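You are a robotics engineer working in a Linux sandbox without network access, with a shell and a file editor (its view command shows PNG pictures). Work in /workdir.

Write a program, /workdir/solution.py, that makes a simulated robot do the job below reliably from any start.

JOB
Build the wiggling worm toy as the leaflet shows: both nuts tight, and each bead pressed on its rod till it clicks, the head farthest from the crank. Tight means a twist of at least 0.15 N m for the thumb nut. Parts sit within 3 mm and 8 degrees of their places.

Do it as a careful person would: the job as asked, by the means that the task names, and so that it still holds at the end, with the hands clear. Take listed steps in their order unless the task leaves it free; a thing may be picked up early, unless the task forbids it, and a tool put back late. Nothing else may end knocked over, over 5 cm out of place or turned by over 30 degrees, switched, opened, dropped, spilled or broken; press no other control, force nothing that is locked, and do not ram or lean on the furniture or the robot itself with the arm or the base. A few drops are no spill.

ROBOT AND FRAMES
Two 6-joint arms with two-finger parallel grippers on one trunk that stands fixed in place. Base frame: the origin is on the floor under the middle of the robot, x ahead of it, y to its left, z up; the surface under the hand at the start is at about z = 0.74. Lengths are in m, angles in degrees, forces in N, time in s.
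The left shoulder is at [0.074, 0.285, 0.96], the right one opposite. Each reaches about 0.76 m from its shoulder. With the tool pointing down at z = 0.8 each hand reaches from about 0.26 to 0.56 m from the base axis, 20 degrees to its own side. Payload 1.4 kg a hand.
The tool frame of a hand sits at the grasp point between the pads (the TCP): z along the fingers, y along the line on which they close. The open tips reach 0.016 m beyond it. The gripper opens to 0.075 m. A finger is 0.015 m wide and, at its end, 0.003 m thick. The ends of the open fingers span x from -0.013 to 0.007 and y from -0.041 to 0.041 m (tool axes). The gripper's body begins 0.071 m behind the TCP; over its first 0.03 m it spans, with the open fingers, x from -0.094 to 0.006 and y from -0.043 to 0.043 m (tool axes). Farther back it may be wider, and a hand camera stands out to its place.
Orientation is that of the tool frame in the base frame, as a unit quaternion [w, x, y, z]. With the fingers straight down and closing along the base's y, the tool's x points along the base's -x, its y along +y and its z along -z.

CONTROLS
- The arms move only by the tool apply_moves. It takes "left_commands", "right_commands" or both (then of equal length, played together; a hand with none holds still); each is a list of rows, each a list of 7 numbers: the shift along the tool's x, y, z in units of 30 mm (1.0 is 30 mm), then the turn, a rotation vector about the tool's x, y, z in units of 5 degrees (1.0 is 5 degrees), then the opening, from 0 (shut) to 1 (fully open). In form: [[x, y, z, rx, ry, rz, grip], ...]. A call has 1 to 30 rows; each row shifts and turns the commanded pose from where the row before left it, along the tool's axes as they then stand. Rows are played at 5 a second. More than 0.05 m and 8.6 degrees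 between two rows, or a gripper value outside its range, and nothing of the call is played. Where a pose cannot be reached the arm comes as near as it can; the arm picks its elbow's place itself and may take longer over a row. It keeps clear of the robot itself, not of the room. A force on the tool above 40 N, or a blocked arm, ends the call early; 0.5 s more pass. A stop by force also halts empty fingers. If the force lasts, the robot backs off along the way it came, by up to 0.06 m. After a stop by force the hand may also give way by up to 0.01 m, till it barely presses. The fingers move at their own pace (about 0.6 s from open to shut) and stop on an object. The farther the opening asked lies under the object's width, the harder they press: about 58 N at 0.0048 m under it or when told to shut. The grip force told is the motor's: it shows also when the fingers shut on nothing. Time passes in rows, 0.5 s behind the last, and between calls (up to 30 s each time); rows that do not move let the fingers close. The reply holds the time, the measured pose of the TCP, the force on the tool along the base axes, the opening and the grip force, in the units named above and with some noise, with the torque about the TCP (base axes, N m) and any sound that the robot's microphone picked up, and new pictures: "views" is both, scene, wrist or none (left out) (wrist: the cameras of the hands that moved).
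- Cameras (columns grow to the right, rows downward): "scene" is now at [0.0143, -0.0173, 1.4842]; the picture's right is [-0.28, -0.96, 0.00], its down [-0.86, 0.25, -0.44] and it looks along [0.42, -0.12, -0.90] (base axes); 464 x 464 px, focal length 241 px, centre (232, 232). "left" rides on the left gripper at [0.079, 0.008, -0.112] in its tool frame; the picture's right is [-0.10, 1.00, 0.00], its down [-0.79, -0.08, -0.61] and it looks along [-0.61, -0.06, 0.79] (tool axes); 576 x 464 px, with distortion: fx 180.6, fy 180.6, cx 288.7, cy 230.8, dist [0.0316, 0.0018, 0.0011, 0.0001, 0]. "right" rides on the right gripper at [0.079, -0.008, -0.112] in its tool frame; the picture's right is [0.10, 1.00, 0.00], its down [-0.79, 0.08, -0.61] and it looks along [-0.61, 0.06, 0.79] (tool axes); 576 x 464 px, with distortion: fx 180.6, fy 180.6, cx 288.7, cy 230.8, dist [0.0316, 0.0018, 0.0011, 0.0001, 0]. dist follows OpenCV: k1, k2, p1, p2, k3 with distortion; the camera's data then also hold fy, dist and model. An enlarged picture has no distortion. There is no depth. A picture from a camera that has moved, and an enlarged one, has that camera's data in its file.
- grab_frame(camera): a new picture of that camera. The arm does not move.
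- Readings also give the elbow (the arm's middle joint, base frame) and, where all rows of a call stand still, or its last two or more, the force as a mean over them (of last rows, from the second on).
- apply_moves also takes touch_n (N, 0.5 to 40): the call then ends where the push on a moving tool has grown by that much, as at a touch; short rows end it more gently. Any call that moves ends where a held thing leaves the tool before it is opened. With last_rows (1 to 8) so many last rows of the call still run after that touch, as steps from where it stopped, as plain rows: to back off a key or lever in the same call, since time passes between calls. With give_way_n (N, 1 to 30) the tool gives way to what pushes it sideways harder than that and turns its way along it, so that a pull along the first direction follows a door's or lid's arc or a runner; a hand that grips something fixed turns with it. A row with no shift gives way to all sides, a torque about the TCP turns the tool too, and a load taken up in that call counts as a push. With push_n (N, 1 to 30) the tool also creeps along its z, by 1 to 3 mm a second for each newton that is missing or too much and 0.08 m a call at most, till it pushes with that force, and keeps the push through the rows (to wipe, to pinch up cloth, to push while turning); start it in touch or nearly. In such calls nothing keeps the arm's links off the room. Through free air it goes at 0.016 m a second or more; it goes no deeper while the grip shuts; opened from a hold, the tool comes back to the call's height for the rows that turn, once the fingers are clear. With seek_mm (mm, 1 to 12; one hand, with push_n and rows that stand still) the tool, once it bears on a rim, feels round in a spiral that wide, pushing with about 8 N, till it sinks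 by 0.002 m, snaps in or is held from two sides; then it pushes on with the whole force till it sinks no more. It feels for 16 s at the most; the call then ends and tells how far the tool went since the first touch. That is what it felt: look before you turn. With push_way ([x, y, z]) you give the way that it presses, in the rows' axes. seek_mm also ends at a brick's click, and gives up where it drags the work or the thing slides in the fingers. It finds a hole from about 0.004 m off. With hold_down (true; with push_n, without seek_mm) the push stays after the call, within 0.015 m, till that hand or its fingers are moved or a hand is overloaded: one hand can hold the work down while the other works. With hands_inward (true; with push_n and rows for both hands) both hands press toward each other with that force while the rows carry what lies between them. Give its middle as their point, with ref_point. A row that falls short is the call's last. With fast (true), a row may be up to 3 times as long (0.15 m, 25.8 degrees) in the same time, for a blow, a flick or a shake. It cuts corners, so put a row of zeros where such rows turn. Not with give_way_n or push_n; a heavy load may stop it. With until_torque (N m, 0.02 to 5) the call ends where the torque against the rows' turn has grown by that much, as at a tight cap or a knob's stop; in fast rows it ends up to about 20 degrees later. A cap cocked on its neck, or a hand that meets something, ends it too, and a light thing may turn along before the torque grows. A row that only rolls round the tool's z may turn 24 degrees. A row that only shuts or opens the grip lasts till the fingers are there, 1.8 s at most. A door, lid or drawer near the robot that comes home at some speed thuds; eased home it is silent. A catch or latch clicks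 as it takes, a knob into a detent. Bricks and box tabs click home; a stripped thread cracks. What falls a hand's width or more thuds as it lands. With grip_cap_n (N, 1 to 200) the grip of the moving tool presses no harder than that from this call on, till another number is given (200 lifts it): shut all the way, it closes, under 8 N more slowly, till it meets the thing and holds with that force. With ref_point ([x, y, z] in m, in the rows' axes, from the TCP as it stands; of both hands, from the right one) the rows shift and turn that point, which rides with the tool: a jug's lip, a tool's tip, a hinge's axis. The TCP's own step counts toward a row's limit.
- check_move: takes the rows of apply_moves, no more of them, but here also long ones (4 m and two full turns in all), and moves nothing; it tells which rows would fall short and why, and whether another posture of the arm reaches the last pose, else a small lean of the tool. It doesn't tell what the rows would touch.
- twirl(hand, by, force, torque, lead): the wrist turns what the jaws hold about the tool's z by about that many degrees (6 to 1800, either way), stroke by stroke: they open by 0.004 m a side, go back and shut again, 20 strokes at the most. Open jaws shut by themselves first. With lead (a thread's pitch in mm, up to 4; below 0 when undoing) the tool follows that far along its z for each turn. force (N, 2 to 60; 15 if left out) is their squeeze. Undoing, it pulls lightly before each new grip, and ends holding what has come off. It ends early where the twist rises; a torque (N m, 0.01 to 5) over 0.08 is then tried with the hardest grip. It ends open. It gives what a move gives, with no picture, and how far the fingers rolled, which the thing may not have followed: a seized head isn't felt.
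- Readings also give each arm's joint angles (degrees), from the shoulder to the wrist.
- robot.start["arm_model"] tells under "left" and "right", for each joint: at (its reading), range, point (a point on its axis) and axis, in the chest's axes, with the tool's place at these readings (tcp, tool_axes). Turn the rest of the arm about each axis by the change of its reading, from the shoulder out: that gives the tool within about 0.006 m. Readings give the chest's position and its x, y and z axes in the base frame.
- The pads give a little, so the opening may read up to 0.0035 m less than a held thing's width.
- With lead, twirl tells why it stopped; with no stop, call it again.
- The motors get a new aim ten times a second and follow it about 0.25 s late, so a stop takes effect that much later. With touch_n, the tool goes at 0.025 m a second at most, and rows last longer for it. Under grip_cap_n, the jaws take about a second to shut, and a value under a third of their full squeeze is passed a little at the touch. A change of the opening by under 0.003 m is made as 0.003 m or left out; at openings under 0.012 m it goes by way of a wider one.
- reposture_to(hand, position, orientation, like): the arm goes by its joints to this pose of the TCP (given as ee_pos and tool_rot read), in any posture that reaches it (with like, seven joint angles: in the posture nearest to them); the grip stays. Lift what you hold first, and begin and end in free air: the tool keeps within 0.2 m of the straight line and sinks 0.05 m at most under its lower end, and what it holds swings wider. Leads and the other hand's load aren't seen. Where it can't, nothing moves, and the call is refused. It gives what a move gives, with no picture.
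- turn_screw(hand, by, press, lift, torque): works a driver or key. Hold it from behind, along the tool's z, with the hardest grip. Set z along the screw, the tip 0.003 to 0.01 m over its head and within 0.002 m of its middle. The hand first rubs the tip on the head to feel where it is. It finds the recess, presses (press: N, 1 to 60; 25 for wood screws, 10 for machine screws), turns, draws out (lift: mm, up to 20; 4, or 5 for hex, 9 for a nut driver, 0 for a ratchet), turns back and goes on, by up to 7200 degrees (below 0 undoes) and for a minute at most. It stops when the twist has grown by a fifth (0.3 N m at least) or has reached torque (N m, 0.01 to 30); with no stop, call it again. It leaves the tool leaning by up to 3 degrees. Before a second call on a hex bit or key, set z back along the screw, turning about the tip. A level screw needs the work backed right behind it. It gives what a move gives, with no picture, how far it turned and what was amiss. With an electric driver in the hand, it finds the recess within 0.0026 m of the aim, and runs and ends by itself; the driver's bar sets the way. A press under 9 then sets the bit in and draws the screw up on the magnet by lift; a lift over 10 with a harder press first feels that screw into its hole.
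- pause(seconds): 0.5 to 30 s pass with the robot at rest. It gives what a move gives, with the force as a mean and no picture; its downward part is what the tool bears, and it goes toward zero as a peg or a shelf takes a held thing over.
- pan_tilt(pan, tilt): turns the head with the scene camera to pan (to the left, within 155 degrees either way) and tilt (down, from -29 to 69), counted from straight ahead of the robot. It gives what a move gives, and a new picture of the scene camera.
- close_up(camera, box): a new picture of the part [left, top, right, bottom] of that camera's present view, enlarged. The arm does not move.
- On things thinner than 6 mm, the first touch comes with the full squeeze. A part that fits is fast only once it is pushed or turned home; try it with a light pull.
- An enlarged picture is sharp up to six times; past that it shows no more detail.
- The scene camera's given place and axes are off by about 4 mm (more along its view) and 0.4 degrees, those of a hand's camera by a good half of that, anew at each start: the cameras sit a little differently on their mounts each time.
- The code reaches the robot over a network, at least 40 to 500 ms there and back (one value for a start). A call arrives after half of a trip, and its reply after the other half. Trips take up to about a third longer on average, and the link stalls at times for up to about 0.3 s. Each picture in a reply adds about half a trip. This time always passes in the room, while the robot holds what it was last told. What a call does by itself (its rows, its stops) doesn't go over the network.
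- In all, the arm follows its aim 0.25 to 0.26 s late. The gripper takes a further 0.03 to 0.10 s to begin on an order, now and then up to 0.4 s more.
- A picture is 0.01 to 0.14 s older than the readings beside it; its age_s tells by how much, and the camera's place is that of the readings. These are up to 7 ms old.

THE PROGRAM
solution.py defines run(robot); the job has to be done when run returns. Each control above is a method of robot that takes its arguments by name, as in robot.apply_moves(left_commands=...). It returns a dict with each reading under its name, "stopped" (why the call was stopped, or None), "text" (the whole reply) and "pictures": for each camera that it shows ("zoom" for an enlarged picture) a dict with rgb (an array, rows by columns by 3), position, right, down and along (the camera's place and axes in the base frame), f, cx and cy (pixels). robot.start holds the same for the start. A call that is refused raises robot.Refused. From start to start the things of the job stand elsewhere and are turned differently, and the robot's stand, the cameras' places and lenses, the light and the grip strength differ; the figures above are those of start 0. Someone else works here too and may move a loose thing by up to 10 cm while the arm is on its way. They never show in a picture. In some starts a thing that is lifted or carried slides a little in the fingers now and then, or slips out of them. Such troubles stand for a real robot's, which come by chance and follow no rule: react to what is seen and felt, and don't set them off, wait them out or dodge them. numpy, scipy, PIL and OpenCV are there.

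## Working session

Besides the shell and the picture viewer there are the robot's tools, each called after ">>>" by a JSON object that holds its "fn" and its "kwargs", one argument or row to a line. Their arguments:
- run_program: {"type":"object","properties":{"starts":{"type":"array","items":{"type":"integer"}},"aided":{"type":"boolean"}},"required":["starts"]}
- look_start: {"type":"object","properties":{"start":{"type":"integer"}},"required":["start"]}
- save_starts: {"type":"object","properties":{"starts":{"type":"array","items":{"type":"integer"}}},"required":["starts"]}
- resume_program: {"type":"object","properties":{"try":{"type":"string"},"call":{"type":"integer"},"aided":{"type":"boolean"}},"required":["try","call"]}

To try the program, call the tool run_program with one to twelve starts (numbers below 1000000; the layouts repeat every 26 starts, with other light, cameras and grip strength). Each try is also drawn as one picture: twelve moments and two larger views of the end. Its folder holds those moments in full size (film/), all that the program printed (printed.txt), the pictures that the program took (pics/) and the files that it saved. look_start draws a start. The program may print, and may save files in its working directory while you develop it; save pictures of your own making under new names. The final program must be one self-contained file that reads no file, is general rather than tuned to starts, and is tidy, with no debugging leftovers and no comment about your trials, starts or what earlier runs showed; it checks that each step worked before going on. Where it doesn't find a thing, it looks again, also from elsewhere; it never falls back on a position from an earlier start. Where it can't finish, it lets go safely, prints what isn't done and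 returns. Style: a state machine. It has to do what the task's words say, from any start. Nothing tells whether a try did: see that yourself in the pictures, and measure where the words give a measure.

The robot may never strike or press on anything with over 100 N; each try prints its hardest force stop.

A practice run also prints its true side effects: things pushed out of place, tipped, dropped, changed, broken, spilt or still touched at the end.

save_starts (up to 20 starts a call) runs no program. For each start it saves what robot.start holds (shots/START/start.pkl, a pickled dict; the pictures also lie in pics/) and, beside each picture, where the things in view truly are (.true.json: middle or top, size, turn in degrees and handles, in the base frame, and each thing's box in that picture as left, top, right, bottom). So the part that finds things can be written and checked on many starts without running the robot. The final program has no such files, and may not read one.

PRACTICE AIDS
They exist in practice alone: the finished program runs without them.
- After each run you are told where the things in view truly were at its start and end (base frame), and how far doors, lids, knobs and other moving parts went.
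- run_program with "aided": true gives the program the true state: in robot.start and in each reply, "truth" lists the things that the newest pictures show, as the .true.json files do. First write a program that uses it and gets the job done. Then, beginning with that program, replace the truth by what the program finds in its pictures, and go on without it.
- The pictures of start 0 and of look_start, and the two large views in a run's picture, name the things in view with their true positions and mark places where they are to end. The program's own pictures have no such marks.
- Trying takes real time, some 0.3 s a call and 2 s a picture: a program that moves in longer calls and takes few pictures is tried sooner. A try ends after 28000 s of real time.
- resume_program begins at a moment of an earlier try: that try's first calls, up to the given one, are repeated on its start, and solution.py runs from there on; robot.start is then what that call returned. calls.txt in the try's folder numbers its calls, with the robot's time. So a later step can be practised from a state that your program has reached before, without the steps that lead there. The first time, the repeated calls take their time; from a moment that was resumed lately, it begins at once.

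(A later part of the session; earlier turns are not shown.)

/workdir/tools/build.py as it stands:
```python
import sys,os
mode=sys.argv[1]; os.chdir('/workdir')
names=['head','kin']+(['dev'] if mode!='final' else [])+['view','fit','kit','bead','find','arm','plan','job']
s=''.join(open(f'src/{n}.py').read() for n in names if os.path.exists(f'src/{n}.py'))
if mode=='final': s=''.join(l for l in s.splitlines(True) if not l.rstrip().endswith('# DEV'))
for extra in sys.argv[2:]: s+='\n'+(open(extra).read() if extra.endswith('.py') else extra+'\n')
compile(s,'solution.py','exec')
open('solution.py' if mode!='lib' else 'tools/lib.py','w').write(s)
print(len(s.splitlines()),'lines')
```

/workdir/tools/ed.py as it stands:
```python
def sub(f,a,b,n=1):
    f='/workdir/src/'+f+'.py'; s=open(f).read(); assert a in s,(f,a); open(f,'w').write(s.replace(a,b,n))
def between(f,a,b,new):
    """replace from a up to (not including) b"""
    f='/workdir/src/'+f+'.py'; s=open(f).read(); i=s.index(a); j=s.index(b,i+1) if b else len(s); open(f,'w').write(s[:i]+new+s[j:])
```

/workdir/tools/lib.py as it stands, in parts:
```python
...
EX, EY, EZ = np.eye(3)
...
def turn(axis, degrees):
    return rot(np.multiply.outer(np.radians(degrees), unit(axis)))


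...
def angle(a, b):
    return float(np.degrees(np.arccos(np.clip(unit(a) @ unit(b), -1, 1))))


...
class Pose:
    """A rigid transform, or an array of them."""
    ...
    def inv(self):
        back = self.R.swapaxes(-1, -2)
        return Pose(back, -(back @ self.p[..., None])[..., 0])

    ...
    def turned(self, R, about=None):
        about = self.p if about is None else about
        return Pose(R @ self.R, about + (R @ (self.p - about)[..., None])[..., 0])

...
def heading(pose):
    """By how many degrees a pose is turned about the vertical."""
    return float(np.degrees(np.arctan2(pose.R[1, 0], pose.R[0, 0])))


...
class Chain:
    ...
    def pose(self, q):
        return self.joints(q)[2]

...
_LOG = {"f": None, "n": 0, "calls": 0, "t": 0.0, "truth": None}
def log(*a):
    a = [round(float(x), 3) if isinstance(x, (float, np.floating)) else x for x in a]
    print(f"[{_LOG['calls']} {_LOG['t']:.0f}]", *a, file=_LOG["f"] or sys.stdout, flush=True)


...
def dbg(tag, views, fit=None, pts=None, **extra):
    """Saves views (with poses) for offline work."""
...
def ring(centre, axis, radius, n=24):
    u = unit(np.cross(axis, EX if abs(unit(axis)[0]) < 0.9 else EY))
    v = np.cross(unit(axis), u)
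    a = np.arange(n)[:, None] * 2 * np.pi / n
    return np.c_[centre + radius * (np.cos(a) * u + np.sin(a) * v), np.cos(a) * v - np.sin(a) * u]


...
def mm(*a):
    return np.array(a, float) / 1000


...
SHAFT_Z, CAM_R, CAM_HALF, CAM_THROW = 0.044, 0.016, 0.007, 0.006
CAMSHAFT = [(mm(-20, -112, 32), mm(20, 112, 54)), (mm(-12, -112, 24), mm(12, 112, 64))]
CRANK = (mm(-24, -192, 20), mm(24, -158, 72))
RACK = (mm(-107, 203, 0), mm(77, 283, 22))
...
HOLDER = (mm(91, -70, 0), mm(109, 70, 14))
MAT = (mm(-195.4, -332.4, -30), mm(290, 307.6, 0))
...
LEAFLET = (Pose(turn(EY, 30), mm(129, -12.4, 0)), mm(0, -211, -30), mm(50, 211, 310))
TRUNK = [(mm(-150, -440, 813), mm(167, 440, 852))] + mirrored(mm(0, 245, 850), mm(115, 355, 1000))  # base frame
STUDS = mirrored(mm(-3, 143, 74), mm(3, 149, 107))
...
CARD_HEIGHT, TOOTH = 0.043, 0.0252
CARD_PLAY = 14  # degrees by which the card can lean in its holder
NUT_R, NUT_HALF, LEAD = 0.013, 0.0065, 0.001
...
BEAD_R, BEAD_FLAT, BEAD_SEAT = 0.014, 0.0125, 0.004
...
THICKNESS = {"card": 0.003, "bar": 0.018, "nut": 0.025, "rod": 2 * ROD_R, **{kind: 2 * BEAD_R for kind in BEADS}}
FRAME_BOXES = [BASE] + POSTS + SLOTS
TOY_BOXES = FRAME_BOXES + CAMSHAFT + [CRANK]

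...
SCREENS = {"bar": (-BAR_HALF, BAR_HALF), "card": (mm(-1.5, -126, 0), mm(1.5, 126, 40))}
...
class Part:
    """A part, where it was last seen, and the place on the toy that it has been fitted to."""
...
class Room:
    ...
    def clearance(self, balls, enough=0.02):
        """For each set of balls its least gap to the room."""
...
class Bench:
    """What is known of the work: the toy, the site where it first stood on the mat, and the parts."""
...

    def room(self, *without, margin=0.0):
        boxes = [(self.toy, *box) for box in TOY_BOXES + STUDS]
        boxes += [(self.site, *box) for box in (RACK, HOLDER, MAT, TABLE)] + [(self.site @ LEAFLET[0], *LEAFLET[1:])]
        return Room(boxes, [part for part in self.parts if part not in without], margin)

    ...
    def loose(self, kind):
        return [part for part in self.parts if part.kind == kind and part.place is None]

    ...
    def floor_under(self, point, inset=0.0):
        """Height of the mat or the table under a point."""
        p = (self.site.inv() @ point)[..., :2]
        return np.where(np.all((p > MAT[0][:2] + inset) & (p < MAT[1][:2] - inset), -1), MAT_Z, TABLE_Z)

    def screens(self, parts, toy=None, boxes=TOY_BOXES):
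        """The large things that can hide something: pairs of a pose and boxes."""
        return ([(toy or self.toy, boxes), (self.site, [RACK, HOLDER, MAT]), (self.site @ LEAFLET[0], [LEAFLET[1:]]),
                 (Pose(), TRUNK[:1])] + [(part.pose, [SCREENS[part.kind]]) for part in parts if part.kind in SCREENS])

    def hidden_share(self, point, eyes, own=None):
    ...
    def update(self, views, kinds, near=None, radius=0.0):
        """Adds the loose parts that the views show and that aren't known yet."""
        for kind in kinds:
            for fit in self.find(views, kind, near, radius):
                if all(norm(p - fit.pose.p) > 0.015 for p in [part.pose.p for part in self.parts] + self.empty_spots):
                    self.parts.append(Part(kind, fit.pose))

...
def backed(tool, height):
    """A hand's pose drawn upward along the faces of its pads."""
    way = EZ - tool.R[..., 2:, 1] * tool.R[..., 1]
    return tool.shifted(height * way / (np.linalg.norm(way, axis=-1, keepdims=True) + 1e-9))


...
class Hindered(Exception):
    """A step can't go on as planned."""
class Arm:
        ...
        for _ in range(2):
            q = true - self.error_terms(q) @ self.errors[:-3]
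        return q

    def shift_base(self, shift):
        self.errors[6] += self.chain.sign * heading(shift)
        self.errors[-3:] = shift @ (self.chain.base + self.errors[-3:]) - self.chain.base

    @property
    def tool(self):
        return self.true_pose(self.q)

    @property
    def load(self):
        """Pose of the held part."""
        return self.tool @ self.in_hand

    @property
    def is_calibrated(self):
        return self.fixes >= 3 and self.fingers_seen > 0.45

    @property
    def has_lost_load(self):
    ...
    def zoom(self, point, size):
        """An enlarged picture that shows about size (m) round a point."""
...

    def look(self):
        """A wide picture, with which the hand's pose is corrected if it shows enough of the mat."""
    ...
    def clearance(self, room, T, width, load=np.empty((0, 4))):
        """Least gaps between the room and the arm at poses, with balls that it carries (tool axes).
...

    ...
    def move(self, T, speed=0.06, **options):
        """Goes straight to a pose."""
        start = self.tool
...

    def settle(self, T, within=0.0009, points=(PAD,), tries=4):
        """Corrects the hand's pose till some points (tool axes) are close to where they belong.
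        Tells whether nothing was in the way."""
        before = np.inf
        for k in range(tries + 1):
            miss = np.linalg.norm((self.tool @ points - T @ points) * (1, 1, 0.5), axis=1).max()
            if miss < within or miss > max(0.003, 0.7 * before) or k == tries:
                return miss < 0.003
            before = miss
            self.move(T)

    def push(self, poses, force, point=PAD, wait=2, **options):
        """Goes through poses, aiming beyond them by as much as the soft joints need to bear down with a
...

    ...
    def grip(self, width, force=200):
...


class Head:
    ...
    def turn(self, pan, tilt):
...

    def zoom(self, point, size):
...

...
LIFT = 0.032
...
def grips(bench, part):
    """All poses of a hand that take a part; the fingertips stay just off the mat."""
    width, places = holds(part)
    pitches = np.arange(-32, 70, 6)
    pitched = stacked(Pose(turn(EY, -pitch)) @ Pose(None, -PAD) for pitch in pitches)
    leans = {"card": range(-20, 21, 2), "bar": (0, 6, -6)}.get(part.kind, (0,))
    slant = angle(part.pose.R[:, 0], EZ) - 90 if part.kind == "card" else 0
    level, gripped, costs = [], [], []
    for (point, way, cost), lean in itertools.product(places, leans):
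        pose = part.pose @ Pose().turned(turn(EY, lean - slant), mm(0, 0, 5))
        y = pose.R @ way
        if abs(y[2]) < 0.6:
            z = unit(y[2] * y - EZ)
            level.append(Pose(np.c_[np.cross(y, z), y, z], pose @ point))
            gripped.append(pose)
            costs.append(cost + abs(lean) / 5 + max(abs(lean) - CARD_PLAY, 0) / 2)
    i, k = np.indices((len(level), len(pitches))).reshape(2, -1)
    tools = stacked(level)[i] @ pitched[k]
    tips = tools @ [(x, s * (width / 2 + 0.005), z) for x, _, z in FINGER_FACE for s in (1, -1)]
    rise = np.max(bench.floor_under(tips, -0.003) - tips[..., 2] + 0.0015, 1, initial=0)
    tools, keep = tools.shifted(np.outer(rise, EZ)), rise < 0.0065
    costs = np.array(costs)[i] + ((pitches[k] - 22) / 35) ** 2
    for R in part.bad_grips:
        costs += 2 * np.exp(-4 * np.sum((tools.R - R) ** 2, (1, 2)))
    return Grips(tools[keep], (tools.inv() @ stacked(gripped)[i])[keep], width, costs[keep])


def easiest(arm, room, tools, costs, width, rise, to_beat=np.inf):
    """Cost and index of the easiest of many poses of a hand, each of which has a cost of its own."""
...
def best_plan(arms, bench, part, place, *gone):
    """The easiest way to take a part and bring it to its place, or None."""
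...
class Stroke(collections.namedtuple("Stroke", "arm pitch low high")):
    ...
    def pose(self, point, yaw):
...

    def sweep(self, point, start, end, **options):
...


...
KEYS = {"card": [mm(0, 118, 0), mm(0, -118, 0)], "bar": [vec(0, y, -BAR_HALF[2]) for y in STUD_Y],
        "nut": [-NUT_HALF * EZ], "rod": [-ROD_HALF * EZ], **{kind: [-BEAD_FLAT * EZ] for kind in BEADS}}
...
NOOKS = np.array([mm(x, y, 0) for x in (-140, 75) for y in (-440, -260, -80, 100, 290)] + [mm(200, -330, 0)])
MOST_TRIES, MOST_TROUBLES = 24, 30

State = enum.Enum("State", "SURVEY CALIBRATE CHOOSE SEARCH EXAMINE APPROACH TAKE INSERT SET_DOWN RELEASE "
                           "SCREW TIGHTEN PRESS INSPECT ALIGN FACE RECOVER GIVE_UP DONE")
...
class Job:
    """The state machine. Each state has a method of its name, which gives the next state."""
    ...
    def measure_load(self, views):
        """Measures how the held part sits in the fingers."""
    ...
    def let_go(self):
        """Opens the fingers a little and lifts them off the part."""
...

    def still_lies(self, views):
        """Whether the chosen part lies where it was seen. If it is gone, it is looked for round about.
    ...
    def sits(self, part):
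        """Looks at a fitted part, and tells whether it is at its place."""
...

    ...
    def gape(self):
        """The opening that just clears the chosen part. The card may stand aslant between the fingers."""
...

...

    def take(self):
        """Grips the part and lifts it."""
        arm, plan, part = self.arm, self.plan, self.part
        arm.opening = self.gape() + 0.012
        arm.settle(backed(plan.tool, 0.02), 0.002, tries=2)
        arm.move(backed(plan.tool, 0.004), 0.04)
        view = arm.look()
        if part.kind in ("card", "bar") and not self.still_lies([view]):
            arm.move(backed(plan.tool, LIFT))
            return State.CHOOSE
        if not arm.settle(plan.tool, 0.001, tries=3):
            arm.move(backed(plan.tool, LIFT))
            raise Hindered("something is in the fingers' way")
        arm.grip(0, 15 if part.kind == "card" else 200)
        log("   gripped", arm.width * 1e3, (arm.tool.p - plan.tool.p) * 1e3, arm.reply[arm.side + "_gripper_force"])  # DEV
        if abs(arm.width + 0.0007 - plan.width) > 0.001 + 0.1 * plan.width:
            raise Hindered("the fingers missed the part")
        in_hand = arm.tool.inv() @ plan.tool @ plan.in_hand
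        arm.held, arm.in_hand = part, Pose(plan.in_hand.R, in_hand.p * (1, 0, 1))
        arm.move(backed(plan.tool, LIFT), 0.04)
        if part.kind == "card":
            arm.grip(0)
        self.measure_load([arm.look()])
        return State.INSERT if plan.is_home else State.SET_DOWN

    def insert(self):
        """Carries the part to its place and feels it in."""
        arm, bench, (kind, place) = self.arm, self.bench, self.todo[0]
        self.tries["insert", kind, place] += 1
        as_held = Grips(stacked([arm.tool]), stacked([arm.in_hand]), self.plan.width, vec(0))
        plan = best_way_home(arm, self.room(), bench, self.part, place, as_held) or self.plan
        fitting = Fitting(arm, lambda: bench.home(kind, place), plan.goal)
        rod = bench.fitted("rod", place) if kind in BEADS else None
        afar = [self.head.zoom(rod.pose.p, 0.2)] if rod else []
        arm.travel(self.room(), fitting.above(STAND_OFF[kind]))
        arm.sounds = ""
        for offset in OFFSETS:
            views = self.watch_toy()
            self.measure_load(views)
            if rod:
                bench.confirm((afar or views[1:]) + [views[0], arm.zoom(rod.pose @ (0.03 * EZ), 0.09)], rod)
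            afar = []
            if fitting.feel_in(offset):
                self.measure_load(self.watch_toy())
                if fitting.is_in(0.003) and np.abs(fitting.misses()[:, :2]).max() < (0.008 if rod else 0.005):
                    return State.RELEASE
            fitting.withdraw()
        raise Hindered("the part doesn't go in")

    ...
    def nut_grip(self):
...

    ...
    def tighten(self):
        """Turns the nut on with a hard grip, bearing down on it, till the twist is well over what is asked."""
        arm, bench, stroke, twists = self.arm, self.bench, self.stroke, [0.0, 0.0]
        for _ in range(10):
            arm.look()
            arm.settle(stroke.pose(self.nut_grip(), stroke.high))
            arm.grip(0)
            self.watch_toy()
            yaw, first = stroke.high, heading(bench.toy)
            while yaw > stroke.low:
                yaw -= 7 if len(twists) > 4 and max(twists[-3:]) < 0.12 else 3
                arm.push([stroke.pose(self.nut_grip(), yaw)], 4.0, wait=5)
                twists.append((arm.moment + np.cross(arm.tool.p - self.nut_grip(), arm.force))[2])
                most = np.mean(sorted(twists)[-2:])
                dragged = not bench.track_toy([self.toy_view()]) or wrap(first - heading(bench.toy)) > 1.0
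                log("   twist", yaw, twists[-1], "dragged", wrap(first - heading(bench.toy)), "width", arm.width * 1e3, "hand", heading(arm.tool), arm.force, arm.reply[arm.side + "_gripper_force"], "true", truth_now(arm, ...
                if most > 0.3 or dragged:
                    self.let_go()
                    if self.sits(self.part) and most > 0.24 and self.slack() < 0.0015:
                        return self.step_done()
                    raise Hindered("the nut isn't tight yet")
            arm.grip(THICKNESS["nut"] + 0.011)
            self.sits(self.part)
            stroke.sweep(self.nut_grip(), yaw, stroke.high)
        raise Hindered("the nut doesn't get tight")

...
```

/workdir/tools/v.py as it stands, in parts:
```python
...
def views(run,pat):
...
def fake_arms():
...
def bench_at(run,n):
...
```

View /workdir/v/a.png

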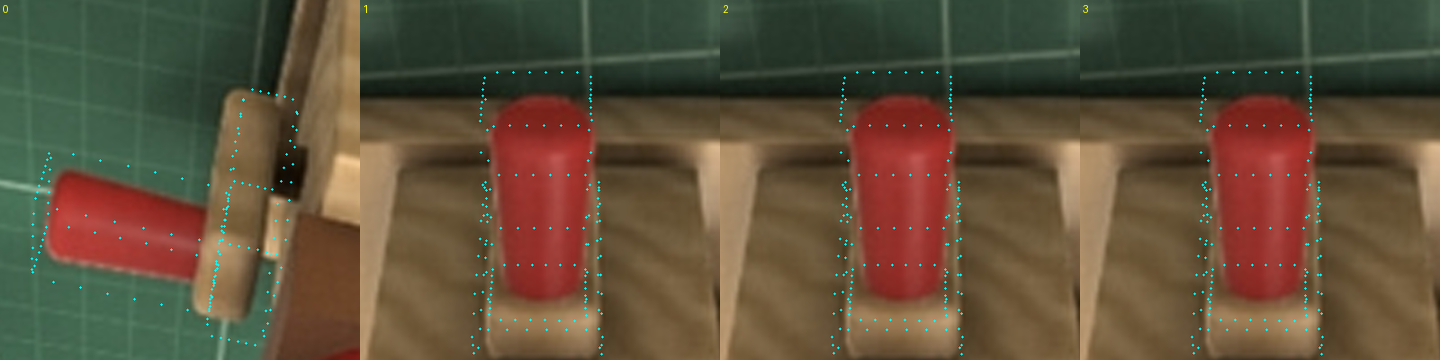

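```bash
cd /workdir; cp -r src src_029; grep -n "CRANK\|TOY_BOXES\|CARD_PLAY" src/*.py | cut -c1-150; cd tools; cat > e1.py <<'E'
from ed import *
sub('kit','CRANK = (mm(-24, -192, 20), mm(24, -158, 72))','CRANK = [(mm(-7, -171, -8), mm(7, -158, 25)), (mm(-6, -191, 12), mm(6, -171, 24))]  # from the shaft\'s middle')
sub('kit','TOY_BOXES = FRAME_BOXES + CAMSHAFT + [CRANK]','TOY_BOXES = FRAME_BOXES + CAMSHAFT')
sub('kit','CARD_PLAY = 14 ','CARD_PLAY = 7 ')
sub('find','''    def room(self, *without, margin=0.0):
        boxes = [(self.toy, *box) for box in TOY_BOXES + STUDS]
''','''    @property
    def shaft(self):
        return self.toy @ Pose(turn(EY, self.phase), SHAFT_Z * EZ)

    def room(self, *without, margin=0.0):
        boxes = [(self.toy, *box) for box in TOY_BOXES + STUDS] + [(self.shaft, *box) for box in CRANK]
''')
sub('find','''        return ([(toy or self.toy, boxes), (self.site, [RACK, HOLDER, MAT]), (self.site @ LEAFLET[0], [LEAFLET[1:]]),
                 (Pose(), TRUNK[:1])] + [(part.pose, [SCREENS[part.kind]]) for part in parts if part.kind in SCREENS])
''','''        return [(toy or self.toy, boxes), (self.shaft, CRANK), (self.site, [RACK, HOLDER, MAT]),
                (self.site @ LEAFLET[0], [LEAFLET[1:]]), (Pose(), TRUNK[:1]),
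                *((part.pose, [SCREENS[part.kind]]) for part in parts if part.kind in SCREENS)]
''')
sub('plan','costs.append(cost + abs(lean) / 5 + max(abs(lean) - CARD_PLAY, 0) / 2)','costs.append(cost + abs(lean) / 5 + max(abs(lean) - CARD_PLAY, 0) / 8)')
sub('arm','''        """Corrects the hand's pose till some points (tool axes) are close to where they belong.
        Tells whether nothing was in the way."""''','''        """Corrects the hand's pose till some points (tool axes) are close to where they belong.
        Tells how far off they stay."""''')
sub('arm','                return miss < 0.003\n','                return miss\n')
between('job','    def take(self):','    def insert(self):','''    def take(self):
        """Grips the part and lifts it."""
        arm, plan, part = self.arm, self.plan, self.part
        aslant = part.kind == "card" and abs(angle(plan.tool.R[:, 1], EZ) - 90) > CARD_PLAY - 2
        arm.opening = self.gape() + 0.012
        arm.settle(backed(plan.tool, 0.02), 0.002, tries=2)
        arm.move(backed(plan.tool, 0.004), 0.04)
        view = arm.look()
        if part.kind in ("card", "bar") and not self.still_lies([view]):
            arm.move(backed(plan.tool, LIFT))
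            return State.CHOOSE
        if arm.settle(plan.tool, 0.001, tries=3) > (0.006 if aslant else 0.003):
            arm.move(backed(plan.tool, LIFT))
            raise Hindered("something is in the fingers' way")
        arm.grip(0, LIGHT if aslant else 15 if part.kind == "card" else 200)
        log("   gripped", arm.width * 1e3, (arm.tool.p - plan.tool.p) * 1e3, arm.reply[arm.side + "_gripper_force"])  # DEV
        if not 0.9 * plan.width - 0.0017 < arm.width < 1.1 * plan.width + (0.008 if aslant else 0.0003):
            raise Hindered("the fingers missed the part")
        in_hand = arm.tool.inv() @ plan.tool @ plan.in_hand
        arm.held, arm.in_hand = part, Pose(plan.in_hand.R, in_hand.p * (1, 0, 1))
        if aslant:
            self.lever_out()
        else:
            arm.move(backed(plan.tool, LIFT), 0.04)
        if part.kind == "card":
            arm.grip(0)
        self.measure_load([arm.look()])
        return State.INSERT if plan.is_home else State.SET_DOWN

    def lever_out(self):
        """Levers a card that is pinched aslant, and so binds in its holder, up over its far corner."""
        arm, tool, card = self.arm, self.plan.tool, self.plan.tool @ self.plan.in_hand
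        side = np.sign((card.inv() @ tool.p)[1])
        tipped = tool.turned(turn(card.R[:, 0], 8 * side), card @ (-side * KEYS["card"][0]))
        for rise in (0.015, 0.03, 0.045):
            arm.move(backed(tipped, rise), 0.02, free=False)
            log("   lever", (arm.tool.p - tool.p) * 1e3, (backed(tipped, rise).p - tool.p) * 1e3, arm.width * 1e3, arm.reply[arm.side + "_gripper_force"], arm.force)  # DEV
            if arm.tool.p[2] > tool.p[2] + 0.03 and arm.width < 1.3 * self.plan.width:
                return
        arm.move(tool, 0.03, free=False)
        self.let_go()
        raise Hindered("the card sticks in its holder")

''')
sub('job','MOST_TRIES, MOST_TROUBLES = 24, 30\n','MOST_TRIES, MOST_TROUBLES = 24, 30\nLIGHT = 4\n')
sub('job','arm.push([stroke.pose(self.nut_grip(), yaw)], 4.0, wait=5)','arm.push([stroke.pose(self.nut_grip(), yaw)], BEARING, wait=5)')
sub('job','''            yaw, first = stroke.high, heading(bench.toy)
''','''            yaw, first = stroke.high, heading(bench.toy)
            arm.push([stroke.pose(self.nut_grip(), yaw)] * 4, BEARING)
''')
sub('job','''                if most > 0.3 or dragged:
                    self.let_go()
''','''                if most > 0.28 or dragged:
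                    arm.push([arm.tool] * 4, 0)
                    self.let_go()
''')
sub('job','''            arm.grip(THICKNESS["nut"] + 0.011)
            self.sits(self.part)
            stroke.sweep(self.nut_grip(), yaw''','''            arm.push([arm.tool] * 4, 0)
            arm.grip(THICKNESS["nut"] + 0.011)
            self.sits(self.part)
            stroke.sweep(self.nut_grip(), yaw''')
sub('job','MOST_TRIES, MOST_TROUBLES = 24, 30\n','MOST_TRIES, MOST_TROUBLES = 24, 30\nBEARING = 8.0  # N with which a hand keeps the toy from turning along with a nut\n')
E
python3 e1.py; cd ..; python3 tools/build.py lib; cd tools; cat > t.py <<'E'
from v import *
import time
lib.log=lambda *a:0
A=fake_arms()
b=bench_at('029_start11',470)
print([(p.kind,(b.toy.inv()@p.pose.p*1e3).round(), [(lambda q:q and round(q.cost,1))(best_plan(A,b,p,k)) for k in (1,)]) for p in b.loose('nut')])
V,e=views('029_start11','0044_sweep'); b=Bench(e['toy']); b.update(V,['nut']);print([(b.toy.inv()@p.pose.p*1e3).round() for p in b.parts])
# where can a round part be taken at all?
for run,n in (('028_start78',700),('028_start87',700)):
  b=bench_at(run,n); b.parts=[p for p in b.parts if p.place is not None]; print(run,b.site.p,len(b.parts))
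  for x in range(160,-230,-30):
    row=''
    for y in range(360,-520,-25):
        p=b.site@mm(x,y,0); p[2]=b.floor_under(p); c=0
        if b.room().clearance(np.array([[[*(p+.016*EZ),.0145]]]))[0]<0 or b.room().clearance(np.c_[ring(p+.0105*EZ,EZ,.013,8)[:,:3],[.001]*8][None])[0]<0: row+='#'; continue
        for k,(kind,h) in enumerate((('nut',NUT_HALF),('grey',BEAD_FLAT))):
            part=Part(kind,Pose(None,p+h*EZ)); o=grips(b,part)
            if all(easiest(a,b.room(),o.tools,o.costs,o.width+.012,LIFT)[1] is None for a in (A if y>0 else A[::-1])): c+=1+k
        row+='.nbX'[c]
    print(f'{x:5d}',row,flush=True)
E
time python3 t.py
```

```text
src/find.py:69:        boxes = [(self.toy, *box) for box in TOY_BOXES + STUDS]
src/find.py:117:    def screens(self, parts, toy=None, boxes=TOY_BOXES):
src/find.py:128:    def in_sight(self, view, points, own=None, boxes=TOY_BOXES):
src/find.py:324:            guesses = [start, *self.seek(views, kind, start, mm(1, 60, 0), (0, CARD_PLAY, 0))]
src/kit.py:20:CRANK = (mm(-24, -192, 20), mm(24, -158, 72))
src/kit.py:34:CARD_PLAY = 14  # degrees by which the card can lean in its holder
src/kit.py:45:TOY_BOXES = FRAME_BOXES + CAMSHAFT + [CRANK]
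src/plan.py:45:            costs.append(cost + abs(lean) / 5 + max(abs(lean) - CARD_PLAY, 0) / 2)
2544 lines
[('nut', array([   2., -195.,    7.]), [2.4])]
[array([-202., -157.,    4.]), array([ -23., -189.,    7.])]
028_start78 [ 0.36 -0.06  0.75] 11
  160 ..#...##################....#.......
  130 ..#...##################....#.......
  100 ..#.........######..........#.......
   70 ..#####.....nnnXXn..........#.......
   40 ..#####n##############......#.......
   10 ..#####n##############......#.......
  -20 ..#####n##############......#.......
  -50 ..#####n##############......#.......
  -80 ..#####.....................#.......
 -110 ..#####.....................#.......
 -140 ..#.........................#.......
 -170 ..#.........................#.......
 -200 XX###########################.......
028_start87 [ 0.56 -0.06  0.75] 9
  160 ..#...##################X...#..nnnnX
  130 ..#...##################....#......n
  100 ..#.......nn######n.........#.......
   70 ..#####..nnnXXXXXXn.........#.......
   40 ..#####X##############......#.......
   10 ..#####X##############......#.......
  -20 ..#####n##############......#.......
  -50 ..#####n##############......#.......
  -80 ..#####.....................#.......
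 -110 ..#####.....................#.......
 -140 ..#.........................#.......
 -170 ..#.........................#.......
 -200 ..###########################.......
real	0m33.738s
user	0m32.420s
sys	0m0.084s
```

```bash
cd /workdir; cat > exp/e30.py <<'E'


LIGHT = {9: 3, 35: 5, 61: 2, 18: 3, 44: 5, 70: 2}.get(int(os.getcwd().split("start")[-1]), 3)


def _truths():
    return [(t["centre"], t.get("tilt"), t.get("yaw")) for t in _LOG["truth"] or [] if "card" in t["name"] or "frame" in t["name"]]


def _lever(self):
    arm, move = self.arm, self.arm.move

    def watched(*a, **k):
        r = move(*a, **k)
        v = self.head.zoom(arm.tool.p, 0.3)
        dbg("lever", v)
        log("   TRUE", _truths())
        return r
    self.head.zoom(arm.tool.p, 0.3)
    log("   TRUE", _truths())
    arm.move = watched
    try:
        return _old_lever(self)
    finally:
        del arm.move


_old_lever, Job.lever_out = Job.lever_out, _lever
E
python3 tools/build.py dev exp/e30.py 'STOP_AT=("bar",0)'
```

```text
2575 lines
```

>>> {"fn": "run_program", "kwargs": {
  "starts": [9,35,61,18,44,70,1,4,13],
  "aided": true
}}

```text
start 9: the program ran to its end; ended at 162 s after 115 calls; force stops 0; side effects: none; picture: runs/030_start9/film.png
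truly, at the start (base frame, m): guide bar middle [0.415, -0.063, 0.758], turned -90.0 degrees; grass card middle [0.66, -0.063, 0.773], turned -90.0 degrees; push rod middle [0.47, 0.204, 0.791], turned -90.0 degrees; push rod middle [0.52, 0.204, 0.791], turned -90.0 degrees; push rod middle [0.57, 0.204, 0.791], turned -90.0 degrees; push rod middle [0.62, 0.204, 0.791], turned -90.0 degrees; push rod middle [0.47, 0.156, 0.791], turned -90.0 degrees; push rod middle [0.52, 0.156, 0.791], turned -90.0 degrees; push rod middle [0.57, 0.156, 0.791], turned -90.0 degrees; push rod middle [0.62, 0.156, 0.791], turned -90.0 degrees; thumb nut middle [0.48, -0.048, 0.755], turned -168.0 degrees; thumb nut middle [0.357, -0.084, 0.752], turned -154.0 degrees; head bead middle [0.561, -0.465, 0.753], turned 171.0 degrees; body bead middle [0.462, -0.331, 0.762], turned -93.0 degrees; body bead middle [0.63, -0.363, 0.762], turned -90.0 degrees; body bead middle [0.352, -0.231, 0.753], turned 53.0 degrees
truly, at the end (base frame, m): guide bar middle [0.415, -0.063, 0.758], turned -90.0 degrees; grass card middle [0.528, -0.062, 0.784], turned -90.0 degrees; push rod middle [0.47, 0.204, 0.791], turned -90.0 degrees; push rod middle [0.52, 0.204, 0.791], turned -90.0 degrees; push rod middle [0.57, 0.204, 0.791], turned -90.0 degrees; push rod middle [0.62, 0.204, 0.791], turned -90.0 degrees; push rod middle [0.47, 0.156, 0.791], turned -90.0 degrees; push rod middle [0.52, 0.156, 0.791], turned -90.0 degrees; push rod middle [0.57, 0.156, 0.791], turned -90.0 degrees; push rod middle [0.62, 0.156, 0.791], turned -90.0 degrees; thumb nut middle [0.464, -0.099, 0.755], turned -172.0 degrees; thumb nut middle [0.357, -0.084, 0.752], turned -154.0 degrees; head bead middle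 [0.561, -0.465, 0.753], turned 171.0 degrees; body bead middle [0.462, -0.331, 0.762], turned -93.0 degrees; body bead middle [0.63, -0.363, 0.762], turned -90.0 degrees; body bead middle [0.352, -0.231, 0.753], turned 53.0 degrees
Not done: guide bar, thumb nut 1, thumb nut 2, push rod 8, push rod 7, push rod 6, push rod 5, push rod 4, push rod 3, push rod 2, push rod 1, grey bead on rod 2, grey bead on rod 4, grey bead on rod 6, grey bead on rod 8, blue bead on rod 3, blue bead on rod 5, blue bead on rod 7, head on rod 1

start 35: the program ran to its end; ended at 490 s after 303 calls; force stops 0; side effects: wig bead3 on the floor; picture: runs/030_start35/film.png
truly, at the start (base frame, m): guide bar middle [0.415, -0.063, 0.758], turned -90.0 degrees; grass card middle [0.66, -0.063, 0.773], turned -90.0 degrees; push rod middle [0.47, 0.204, 0.791], turned -90.0 degrees; push rod middle [0.52, 0.204, 0.791], turned -90.0 degrees; push rod middle [0.57, 0.204, 0.791], turned -90.0 degrees; push rod middle [0.62, 0.204, 0.791], turned -90.0 degrees; push rod middle [0.47, 0.156, 0.791], turned -90.0 degrees; push rod middle [0.52, 0.156, 0.791], turned -90.0 degrees; push rod middle [0.57, 0.156, 0.791], turned -90.0 degrees; push rod middle [0.62, 0.156, 0.791], turned -90.0 degrees; thumb nut middle [0.48, -0.048, 0.755], turned -168.0 degrees; thumb nut middle [0.357, -0.084, 0.752], turned -154.0 degrees; head bead middle [0.561, -0.465, 0.753], turned 171.0 degrees; body bead middle [0.462, -0.331, 0.762], turned -93.0 degrees; body bead middle [0.63, -0.363, 0.762], turned -90.0 degrees; body bead middle [0.352, -0.231, 0.753], turned 53.0 degrees
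truly, at the end (base frame, m): guide bar middle [0.4, -0.066, 0.758], turned -91.0 degrees; grass card middle [0.493, -0.07, 0.764], turned -64.0 degrees; push rod middle [0.459, 0.2, 0.791], turned -91.0 degrees; push rod middle [0.509, 0.199, 0.791], turned -91.0 degrees; push rod middle [0.559, 0.199, 0.791], turned -91.0 degrees; push rod middle [0.609, 0.198, 0.791], turned -91.0 degrees; push rod middle [0.458, 0.152, 0.791], turned -91.0 degrees; push rod middle [0.508, 0.151, 0.791], turned -91.0 degrees; push rod middle [0.558, 0.151, 0.791], turned -91.0 degrees; push rod middle [0.608, 0.15, 0.791], turned -91.0 degrees; thumb nut middle [0.465, -0.052, 0.755], turned -168.0 degrees; thumb nut middle [0.344, -0.087, 0.753], turned -162.0 degrees; head bead middle [0.561, -0.465, 0.753], turned 171.0 degrees; body bead middle [0.443, -0.335, 0.762], turned -94.0 degrees; body bead middle [0.611, -0.369, 0.762], turned -91.0 degrees; body bead middle [0.44, -0.412, 0.753], turned 109.0 degrees
insert: the right arm can't get where it has to
release: the part isn't seen at its place
Not done: grass card, guide bar, thumb nut 1, thumb nut 2, push rod 8, push rod 7, push rod 6, push rod 5, push rod 4, push rod 3, push rod 2, push rod 1, grey bead on rod 2, grey bead on rod 4, grey bead on rod 6, grey bead on rod 8, blue bead on rod 3, blue bead on rod 5, blue bead on rod 7, head on rod 1

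start 61: the program ran to its end; ended at 251 s after 197 calls; force stops 0; side effects: none; picture: runs/030_start61/film.png
truly, at the start (base frame, m): guide bar middle [0.415, -0.063, 0.758], turned -90.0 degrees; grass card middle [0.66, -0.063, 0.773], turned -90.0 degrees; push rod middle [0.47, 0.204, 0.791], turned -90.0 degrees; push rod middle [0.52, 0.204, 0.791], turned -90.0 degrees; push rod middle [0.57, 0.204, 0.791], turned -90.0 degrees; push rod middle [0.62, 0.204, 0.791], turned -90.0 degrees; push rod middle [0.47, 0.156, 0.791], turned -90.0 degrees; push rod middle [0.52, 0.156, 0.791], turned -90.0 degrees; push rod middle [0.57, 0.156, 0.791], turned -90.0 degrees; push rod middle [0.62, 0.156, 0.791], turned -90.0 degrees; thumb nut middle [0.48, -0.048, 0.755], turned -168.0 degrees; thumb nut middle [0.357, -0.084, 0.752], turned -154.0 degrees; head bead middle [0.561, -0.465, 0.753], turned 171.0 degrees; body bead middle [0.462, -0.331, 0.762], turned -93.0 degrees; body bead middle [0.63, -0.363, 0.762], turned -90.0 degrees; body bead middle [0.352, -0.231, 0.753], turned 53.0 degrees
truly, at the end (base frame, m): guide bar middle [0.415, -0.063, 0.758], turned -90.0 degrees; grass card middle [0.589, -0.063, 0.784], turned -89.0 degrees; push rod middle [0.47, 0.204, 0.791], turned -90.0 degrees; push rod middle [0.52, 0.204, 0.791], turned -90.0 degrees; push rod middle [0.57, 0.204, 0.791], turned -90.0 degrees; push rod middle [0.62, 0.204, 0.791], turned -90.0 degrees; push rod middle [0.47, 0.156, 0.791], turned -90.0 degrees; push rod middle [0.52, 0.156, 0.791], turned -90.0 degrees; push rod middle [0.57, 0.156, 0.791], turned -90.0 degrees; push rod middle [0.62, 0.156, 0.791], turned -90.0 degrees;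 thumb nut middle [0.48, -0.048, 0.755], turned -168.0 degrees; thumb nut middle [0.357, -0.084, 0.752], turned -154.0 degrees; head bead middle [0.561, -0.465, 0.753], turned 171.0 degrees; body bead middle [0.462, -0.331, 0.762], turned -93.0 degrees; body bead middle [0.63, -0.363, 0.762], turned -90.0 degrees; body bead middle [0.352, -0.231, 0.753], turned 53.0 degrees
insert: the right arm can't get where it has to
insert: the part doesn't go in
set_down: the right arm can't get where it has to
set_down: the right arm can't get where it has to
set_down: the right arm can't get where it has to
set_down: the right arm can't get where it has to
Not done: grass card, guide bar, thumb nut 1, thumb nut 2, push rod 8, push rod 7, push rod 6, push rod 5, push rod 4, push rod 3, push rod 2, push rod 1, grey bead on rod 2, grey bead on rod 4, grey bead on rod 6, grey bead on rod 8, blue bead on rod 3, blue bead on rod 5, blue bead on rod 7, head on rod 1

start 18: the program ran to its end; ended at 114 s after 76 calls; force stops 0; side effects: none; picture: runs/030_start18/film.png
truly, at the start (base frame, m): guide bar middle [0.415, -0.013, 0.758], turned -90.0 degrees; grass card middle [0.66, -0.013, 0.773], turned -90.0 degrees; push rod middle [0.47, 0.254, 0.791], turned -90.0 degrees; push rod middle [0.52, 0.254, 0.791], turned -90.0 degrees; push rod middle [0.57, 0.254, 0.791], turned -90.0 degrees; push rod middle [0.62, 0.254, 0.791], turned -90.0 degrees; push rod middle [0.47, 0.206, 0.791], turned -90.0 degrees; push rod middle [0.52, 0.206, 0.791], turned -90.0 degrees; push rod middle [0.57, 0.206, 0.791], turned -90.0 degrees; push rod middle [0.62, 0.206, 0.791], turned -90.0 degrees; thumb nut middle [0.352, 0.052, 0.746], turned -23.0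 degrees; thumb nut middle [0.36, -0.098, 0.753], turned 34.0 degrees; head bead middle [0.548, -0.394, 0.753], turned 140.0 degrees; body bead middle [0.417, -0.212, 0.762], turned 149.0 degrees; body bead middle [0.63, -0.313, 0.762], turned -90.0 degrees; body bead middle [0.481, -0.198, 0.762], turned -126.0 degrees
truly, at the end (base frame, m): guide bar middle [0.415, -0.013, 0.758], turned -90.0 degrees; grass card middle [0.528, -0.012, 0.784], turned -90.0 degrees; push rod middle [0.52, 0.254, 0.791], turned -90.0 degrees; push rod middle [0.57, 0.254, 0.791], turned -90.0 degrees; push rod middle [0.62, 0.254, 0.791], turned -90.0 degrees; push rod middle [0.47, 0.206, 0.791], turned -90.0 degrees; push rod middle [0.52, 0.206, 0.791], turned -90.0 degrees; push rod middle [0.57, 0.206, 0.791], turned -90.0 degrees; push rod middle [0.62, 0.206, 0.791], turned -90.0 degrees; thumb nut middle [0.352, 0.052, 0.746], turned -23.0 degrees; thumb nut middle [0.359, -0.098, 0.753], turned 34.0 degrees; head bead middle [0.548, -0.394, 0.753], turned 140.0 degrees; body bead middle [0.417, -0.212, 0.762], turned 149.0 degrees; body bead middle [0.63, -0.313, 0.762], turned -90.0 degrees; body bead middle [0.481, -0.198, 0.762], turned -126.0 degrees; body bead middle [0.477, -0.359, 0.753], turned -8.0 degrees
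Not done: guide bar, thumb nut 1, thumb nut 2, push rod 8, push rod 7, push rod 6, push rod 5, push rod 4, push rod 3, push rod 2, push rod 1, grey bead on rod 2, grey bead on rod 4, grey bead on rod 6, grey bead on rod 8, blue bead on rod 3, blue bead on rod 5, blue bead on rod 7, head on rod 1

start 44: the program ran to its end; ended at 116 s after 75 calls; force stops 0; side effects: none; picture: runs/030_start44/film.png
truly, at the start (base frame, m): guide bar middle [0.415, -0.013, 0.758], turned -90.0 degrees; grass card middle [0.66, -0.013, 0.773], turned -90.0 degrees; push rod middle [0.47, 0.254, 0.791], turned -90.0 degrees; push rod middle [0.52, 0.254, 0.791], turned -90.0 degrees; push rod middle [0.57, 0.254, 0.791], turned -90.0 degrees; push rod middle [0.62, 0.254, 0.791], turned -90.0 degrees; push rod middle [0.47, 0.206, 0.791], turned -90.0 degrees; push rod middle [0.52, 0.206, 0.791], turned -90.0 degrees; push rod middle [0.57, 0.206, 0.791], turned -90.0 degrees; thumb nut middle [0.352, 0.052, 0.746], turned -23.0 degrees; thumb nut middle [0.36, -0.098, 0.753], turned 34.0 degrees; head bead middle [0.548, -0.394, 0.753], turned 140.0 degrees; body bead middle [0.417, -0.212, 0.762], turned 149.0 degrees; body bead middle [0.63, -0.313, 0.762], turned -90.0 degrees; body bead middle [0.481, -0.198, 0.762], turned -126.0 degrees; body bead middle [0.477, -0.359, 0.753], turned -8.0 degrees
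truly, at the end (base frame, m): guide bar middle [0.415, -0.013, 0.758], turned -90.0 degrees; grass card middle [0.529, -0.012, 0.784], turned -90.0 degrees; push rod middle [0.52, 0.254, 0.791], turned -90.0 degrees; push rod middle [0.57, 0.254, 0.791], turned -90.0 degrees; push rod middle [0.62, 0.254, 0.791], turned -90.0 degrees; push rod middle [0.47, 0.206, 0.791], turned -90.0 degrees; push rod middle [0.52, 0.206, 0.791], turned -90.0 degrees; push rod middle [0.57, 0.206, 0.791], turned -90.0 degrees; push rod middle [0.62, 0.206, 0.791], turned -90.0 degrees; thumb nut middle [0.352, 0.052, 0.746], turned -23.0 degrees; thumb nut middle [0.36, -0.098, 0.753], turned 34.0 degrees; head bead middle [0.548, -0.394, 0.753], turned 140.0 degrees; body bead middle [0.417, -0.212, 0.762], turned 149.0 degrees; body bead middle [0.63, -0.313, 0.762], turned -90.0 degrees; body bead middle [0.481, -0.198, 0.762], turned -126.0 degrees; body bead middle [0.477, -0.359, 0.753], turned -8.0 degrees
Not done: guide bar, thumb nut 1, thumb nut 2, push rod 8, push rod 7, push rod 6, push rod 5, push rod 4, push rod 3, push rod 2, push rod 1, grey bead on rod 2, grey bead on rod 4, grey bead on rod 6, grey bead on rod 8, blue bead on rod 3, blue bead on rod 5, blue bead on rod 7, head on rod 1

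start 70: the program ran to its end; ended at 106 s after 72 calls; force stops 0; side effects: none; picture: runs/030_start70/film.png
truly, at the start (base frame, m): guide bar middle [0.415, -0.013, 0.758], turned -90.0 degrees; grass card middle [0.66, -0.013, 0.773], turned -90.0 degrees; push rod middle [0.47, 0.254, 0.791], turned -90.0 degrees; push rod middle [0.52, 0.254, 0.791], turned -90.0 degrees; push rod middle [0.57, 0.254, 0.791], turned -90.0 degrees; push rod middle [0.62, 0.254, 0.791], turned -90.0 degrees; push rod middle [0.47, 0.206, 0.791], turned -90.0 degrees; push rod middle [0.52, 0.206, 0.791], turned -90.0 degrees; push rod middle [0.57, 0.206, 0.791], turned -90.0 degrees; push rod middle [0.62, 0.206, 0.791], turned -90.0 degrees; thumb nut middle [0.352, 0.052, 0.746], turned -23.0 degrees; thumb nut middle [0.36, -0.098, 0.753], turned 34.0 degrees; head bead middle [0.548, -0.394, 0.753], turned 140.0 degrees; body bead middle [0.417, -0.212, 0.762], turned 149.0 degrees; body bead middle [0.481, -0.198, 0.762], turned -126.0 degrees; body bead middle [0.477, -0.359, 0.753], turned -8.0 degrees
truly, at the end (base frame, m): guide bar middle [0.414, -0.013, 0.758], turned -90.0 degrees; grass card middle [0.527, -0.012, 0.784], turned -90.0 degrees; push rod middle [0.469, 0.254, 0.791], turned -90.0 degrees; push rod middle [0.519, 0.254, 0.791], turned -90.0 degrees; push rod middle [0.569, 0.254, 0.791], turned -90.0 degrees; push rod middle [0.619, 0.254, 0.791], turned -90.0 degrees; push rod middle [0.519, 0.206, 0.791], turned -90.0 degrees; push rod middle [0.569, 0.206, 0.791], turned -90.0 degrees; push rod middle [0.619, 0.206, 0.791], turned -90.0 degrees; thumb nut middle [0.351, 0.052, 0.746], turned -22.0 degrees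; thumb nut middle [0.359, -0.098, 0.753], turned 35.0 degrees; head bead middle [0.548, -0.394, 0.753], turned 140.0 degrees; body bead middle [0.416, -0.212, 0.762], turned 149.0 degrees; body bead middle [0.629, -0.313, 0.762], turned -90.0 degrees; body bead middle [0.48, -0.198, 0.762], turned -126.0 degrees; body bead middle [0.477, -0.359, 0.753], turned -8.0 degrees
Not done: guide bar, thumb nut 1, thumb nut 2, push rod 8, push rod 7, push rod 6, push rod 5, push rod 4, push rod 3, push rod 2, push rod 1, grey bead on rod 2, grey bead on rod 4, grey bead on rod 6, grey bead on rod 8, blue bead on rod 3, blue bead on rod 5, blue bead on rod 7, head on rod 1

start 1: the program ran to its end; ended at 108 s after 70 calls; force stops 0; side effects: none; picture: runs/030_start1/film.png
truly, at the start (base frame, m): guide bar middle [0.364, -0.057, 0.758], turned 88.0 degrees; grass card middle [0.61, -0.113, 0.773], turned -90.0 degrees; push rod middle [0.42, 0.154, 0.791], turned -90.0 degrees; push rod middle [0.47, 0.154, 0.791], turned -90.0 degrees; push rod middle [0.52, 0.154, 0.791], turned -90.0 degrees; push rod middle [0.57, 0.154, 0.791], turned -90.0 degrees; push rod middle [0.42, 0.106, 0.791], turned -90.0 degrees; push rod middle [0.47, 0.106, 0.791], turned -90.0 degrees; push rod middle [0.52, 0.106, 0.791], turned -90.0 degrees; push rod middle [0.57, 0.106, 0.791], turned -90.0 degrees; thumb nut middle [0.428, -0.23, 0.755], turned -89.0 degrees; thumb nut middle [0.307, -0.227, 0.752], turned -8.0 degrees; head bead middle [0.607, -0.423, 0.762], turned 87.0 degrees; body bead middle [0.421, -0.121, 0.762], turned -6.0 degrees; body bead middle [0.668, -0.415, 0.762], turned -148.0 degrees; body bead middle [0.406, -0.303, 0.762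], turned -75.0 degrees
truly, at the end (base frame, m): guide bar middle [0.364, -0.057, 0.758], turned 88.0 degrees; grass card middle [0.478, -0.113, 0.784], turned -90.0 degrees; push rod middle [0.42, 0.154, 0.791], turned -90.0 degrees; push rod middle [0.47, 0.154, 0.791], turned -90.0 degrees; push rod middle [0.52, 0.154, 0.791], turned -90.0 degrees; push rod middle [0.57, 0.154, 0.791], turned -90.0 degrees; push rod middle [0.42, 0.106, 0.791], turned -90.0 degrees; push rod middle [0.47, 0.106, 0.791], turned -90.0 degrees; push rod middle [0.52, 0.106, 0.791], turned -90.0 degrees; push rod middle [0.57, 0.106, 0.791], turned -90.0 degrees; thumb nut middle [0.428, -0.23, 0.755], turned -89.0 degrees; thumb nut middle [0.306, -0.227, 0.752], turned -8.0 degrees; head bead middle [0.607, -0.423, 0.762], turned 87.0 degrees; body bead middle [0.421, -0.121, 0.762], turned -7.0 degrees; body bead middle [0.668, -0.415, 0.762], turned -148.0 degrees; body bead middle [0.406, -0.303, 0.762], turned -75.0 degrees
Not done: guide bar, thumb nut 1, thumb nut 2, push rod 8, push rod 7, push rod 6, push rod 5, push rod 4, push rod 3, push rod 2, push rod 1, grey bead on rod 2, grey bead on rod 4, grey bead on rod 6, grey bead on rod 8, blue bead on rod 3, blue bead on rod 5, blue bead on rod 7, head on rod 1

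start 4: the program ran to its end; ended at 103 s after 70 calls; force stops 0; side effects: none; picture: runs/030_start4/film.png
truly, at the start (base frame, m): guide bar middle [0.306, 0.125, 0.755], turned -90.0 degrees; grass card middle [0.61, 0.037, 0.773], turned -90.0 degrees; push rod middle [0.42, 0.304, 0.791], turned -90.0 degrees; push rod middle [0.47, 0.304, 0.791], turned -90.0 degrees; push rod middle [0.52, 0.304, 0.791], turned -90.0 degrees; push rod middle [0.57, 0.304, 0.791], turned -90.0 degrees; push rod middle [0.42, 0.256, 0.791], turned -90.0 degrees; push rod middle [0.47, 0.256, 0.791], turned -90.0 degrees; push rod middle [0.52, 0.256, 0.791], turned -90.0 degrees; push rod middle [0.57, 0.256, 0.791], turned -90.0 degrees; thumb nut middle [0.427, -0.027, 0.755], turned -107.0 degrees; thumb nut middle [0.357, -0.099, 0.755], turned 82.0 degrees; head bead middle [0.553, -0.309, 0.753], turned -49.0 degrees; body bead middle [0.423, 0.044, 0.762], turned -41.0 degrees; body bead middle [0.58, -0.263, 0.762], turned -90.0 degrees; body bead middle [0.403, -0.222, 0.762], turned 77.0 degrees
truly, at the end (base frame, m): guide bar middle [0.305, 0.125, 0.755], turned -90.0 degrees; grass card middle [0.478, 0.037, 0.784], turned -90.0 degrees; push rod middle [0.42, 0.304, 0.791], turned -90.0 degrees; push rod middle [0.47, 0.304, 0.791], turned -90.0 degrees; push rod middle [0.42, 0.256, 0.791], turned -90.0 degrees; push rod middle [0.57, 0.256, 0.791], turned -90.0 degrees; thumb nut middle [0.427, -0.027, 0.755], turned -107.0 degrees; thumb nut middle [0.357, -0.099, 0.755], turned 82.0 degrees; head bead middle [0.553, -0.309, 0.753], turned -49.0 degrees; body bead middle [0.423, 0.044, 0.762], turned -41.0 degrees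; body bead middle [0.58, -0.263, 0.762], turned -90.0 degrees; body bead middle [0.403, -0.222, 0.762], turned 77.0 degrees; body bead middle [0.336, -0.351, 0.753], turned 120.0 degrees; body bead middle [0.42, -0.13, 0.762], turned -108.0 degrees; body bead middle [0.577, -0.175, 0.762], turned 170.0 degrees; body bead middle [0.462, -0.278, 0.762], turned 178.0 degrees
Not done: guide bar, thumb nut 1, thumb nut 2, push rod 8, push rod 7, push rod 6, push rod 5, push rod 4, push rod 3, push rod 2, push rod 1, grey bead on rod 2, grey bead on rod 4, grey bead on rod 6, grey bead on rod 8, blue bead on rod 3, blue bead on rod 5, blue bead on rod 7, head on rod 1

start 13: the program ran to its end; ended at 128 s after 72 calls; force stops 0; side effects: none; picture: runs/030_start13/film.png
truly, at the start (base frame, m): guide bar middle [0.365, 0.087, 0.758], turned -90.0 degrees; grass card middle [0.61, 0.087, 0.773], turned -90.0 degrees; push rod middle [0.42, 0.354, 0.791], turned -90.0 degrees; push rod middle [0.47, 0.354, 0.791], turned -90.0 degrees; push rod middle [0.52, 0.354, 0.791], turned -90.0 degrees; push rod middle [0.57, 0.354, 0.791], turned -90.0 degrees; push rod middle [0.42, 0.306, 0.791], turned -90.0 degrees; push rod middle [0.47, 0.306, 0.791], turned -90.0 degrees; push rod middle [0.52, 0.306, 0.791], turned -90.0 degrees; push rod middle [0.57, 0.306, 0.791], turned -90.0 degrees; thumb nut middle [0.422, 0.142, 0.755], turned -82.0 degrees; thumb nut middle [0.335, -0.176, 0.755], turned -22.0 degrees; head bead middle [0.523, -0.261, 0.753], turned -144.0 degrees; body bead middle [0.413, 0.059, 0.762], turned 121.0 degrees; body bead middle [0.58, -0.213, 0.762], turned -90.0 degrees; body bead middle [0.446, -0.177, 0.762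], turned -127.0 degrees
truly, at the end (base frame, m): guide bar middle [0.365, 0.087, 0.758], turned -90.0 degrees; grass card middle [0.478, 0.087, 0.784], turned -90.0 degrees; push rod middle [0.47, 0.354, 0.791], turned -90.0 degrees; push rod middle [0.52, 0.354, 0.791], turned -90.0 degrees; push rod middle [0.57, 0.354, 0.791], turned -90.0 degrees; thumb nut middle [0.422, 0.142, 0.755], turned -82.0 degrees; thumb nut middle [0.335, -0.176, 0.755], turned -22.0 degrees; head bead middle [0.523, -0.261, 0.753], turned -144.0 degrees; body bead middle [0.413, 0.059, 0.762], turned 121.0 degrees; body bead middle [0.58, -0.213, 0.762], turned -90.0 degrees; body bead middle [0.446, -0.177, 0.762], turned -127.0 degrees; body bead middle [0.647, -0.225, 0.762], turned 17.0 degrees; body bead middle [0.331, -0.106, 0.762], turned -98.0 degrees; body bead middle [0.604, -0.08, 0.762], turned 22.0 degrees; body bead middle [0.448, -0.233, 0.762], turned -1.0 degrees
Not done: guide bar, thumb nut 1, thumb nut 2, push rod 8, push rod 7, push rod 6, push rod 5, push rod 4, push rod 3, push rod 2, push rod 1, grey bead on rod 2, grey bead on rod 4, grey bead on rod 6, grey bead on rod 8, blue bead on rod 3, blue bead on rod 5, blue bead on rod 7, head on rod 1
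```

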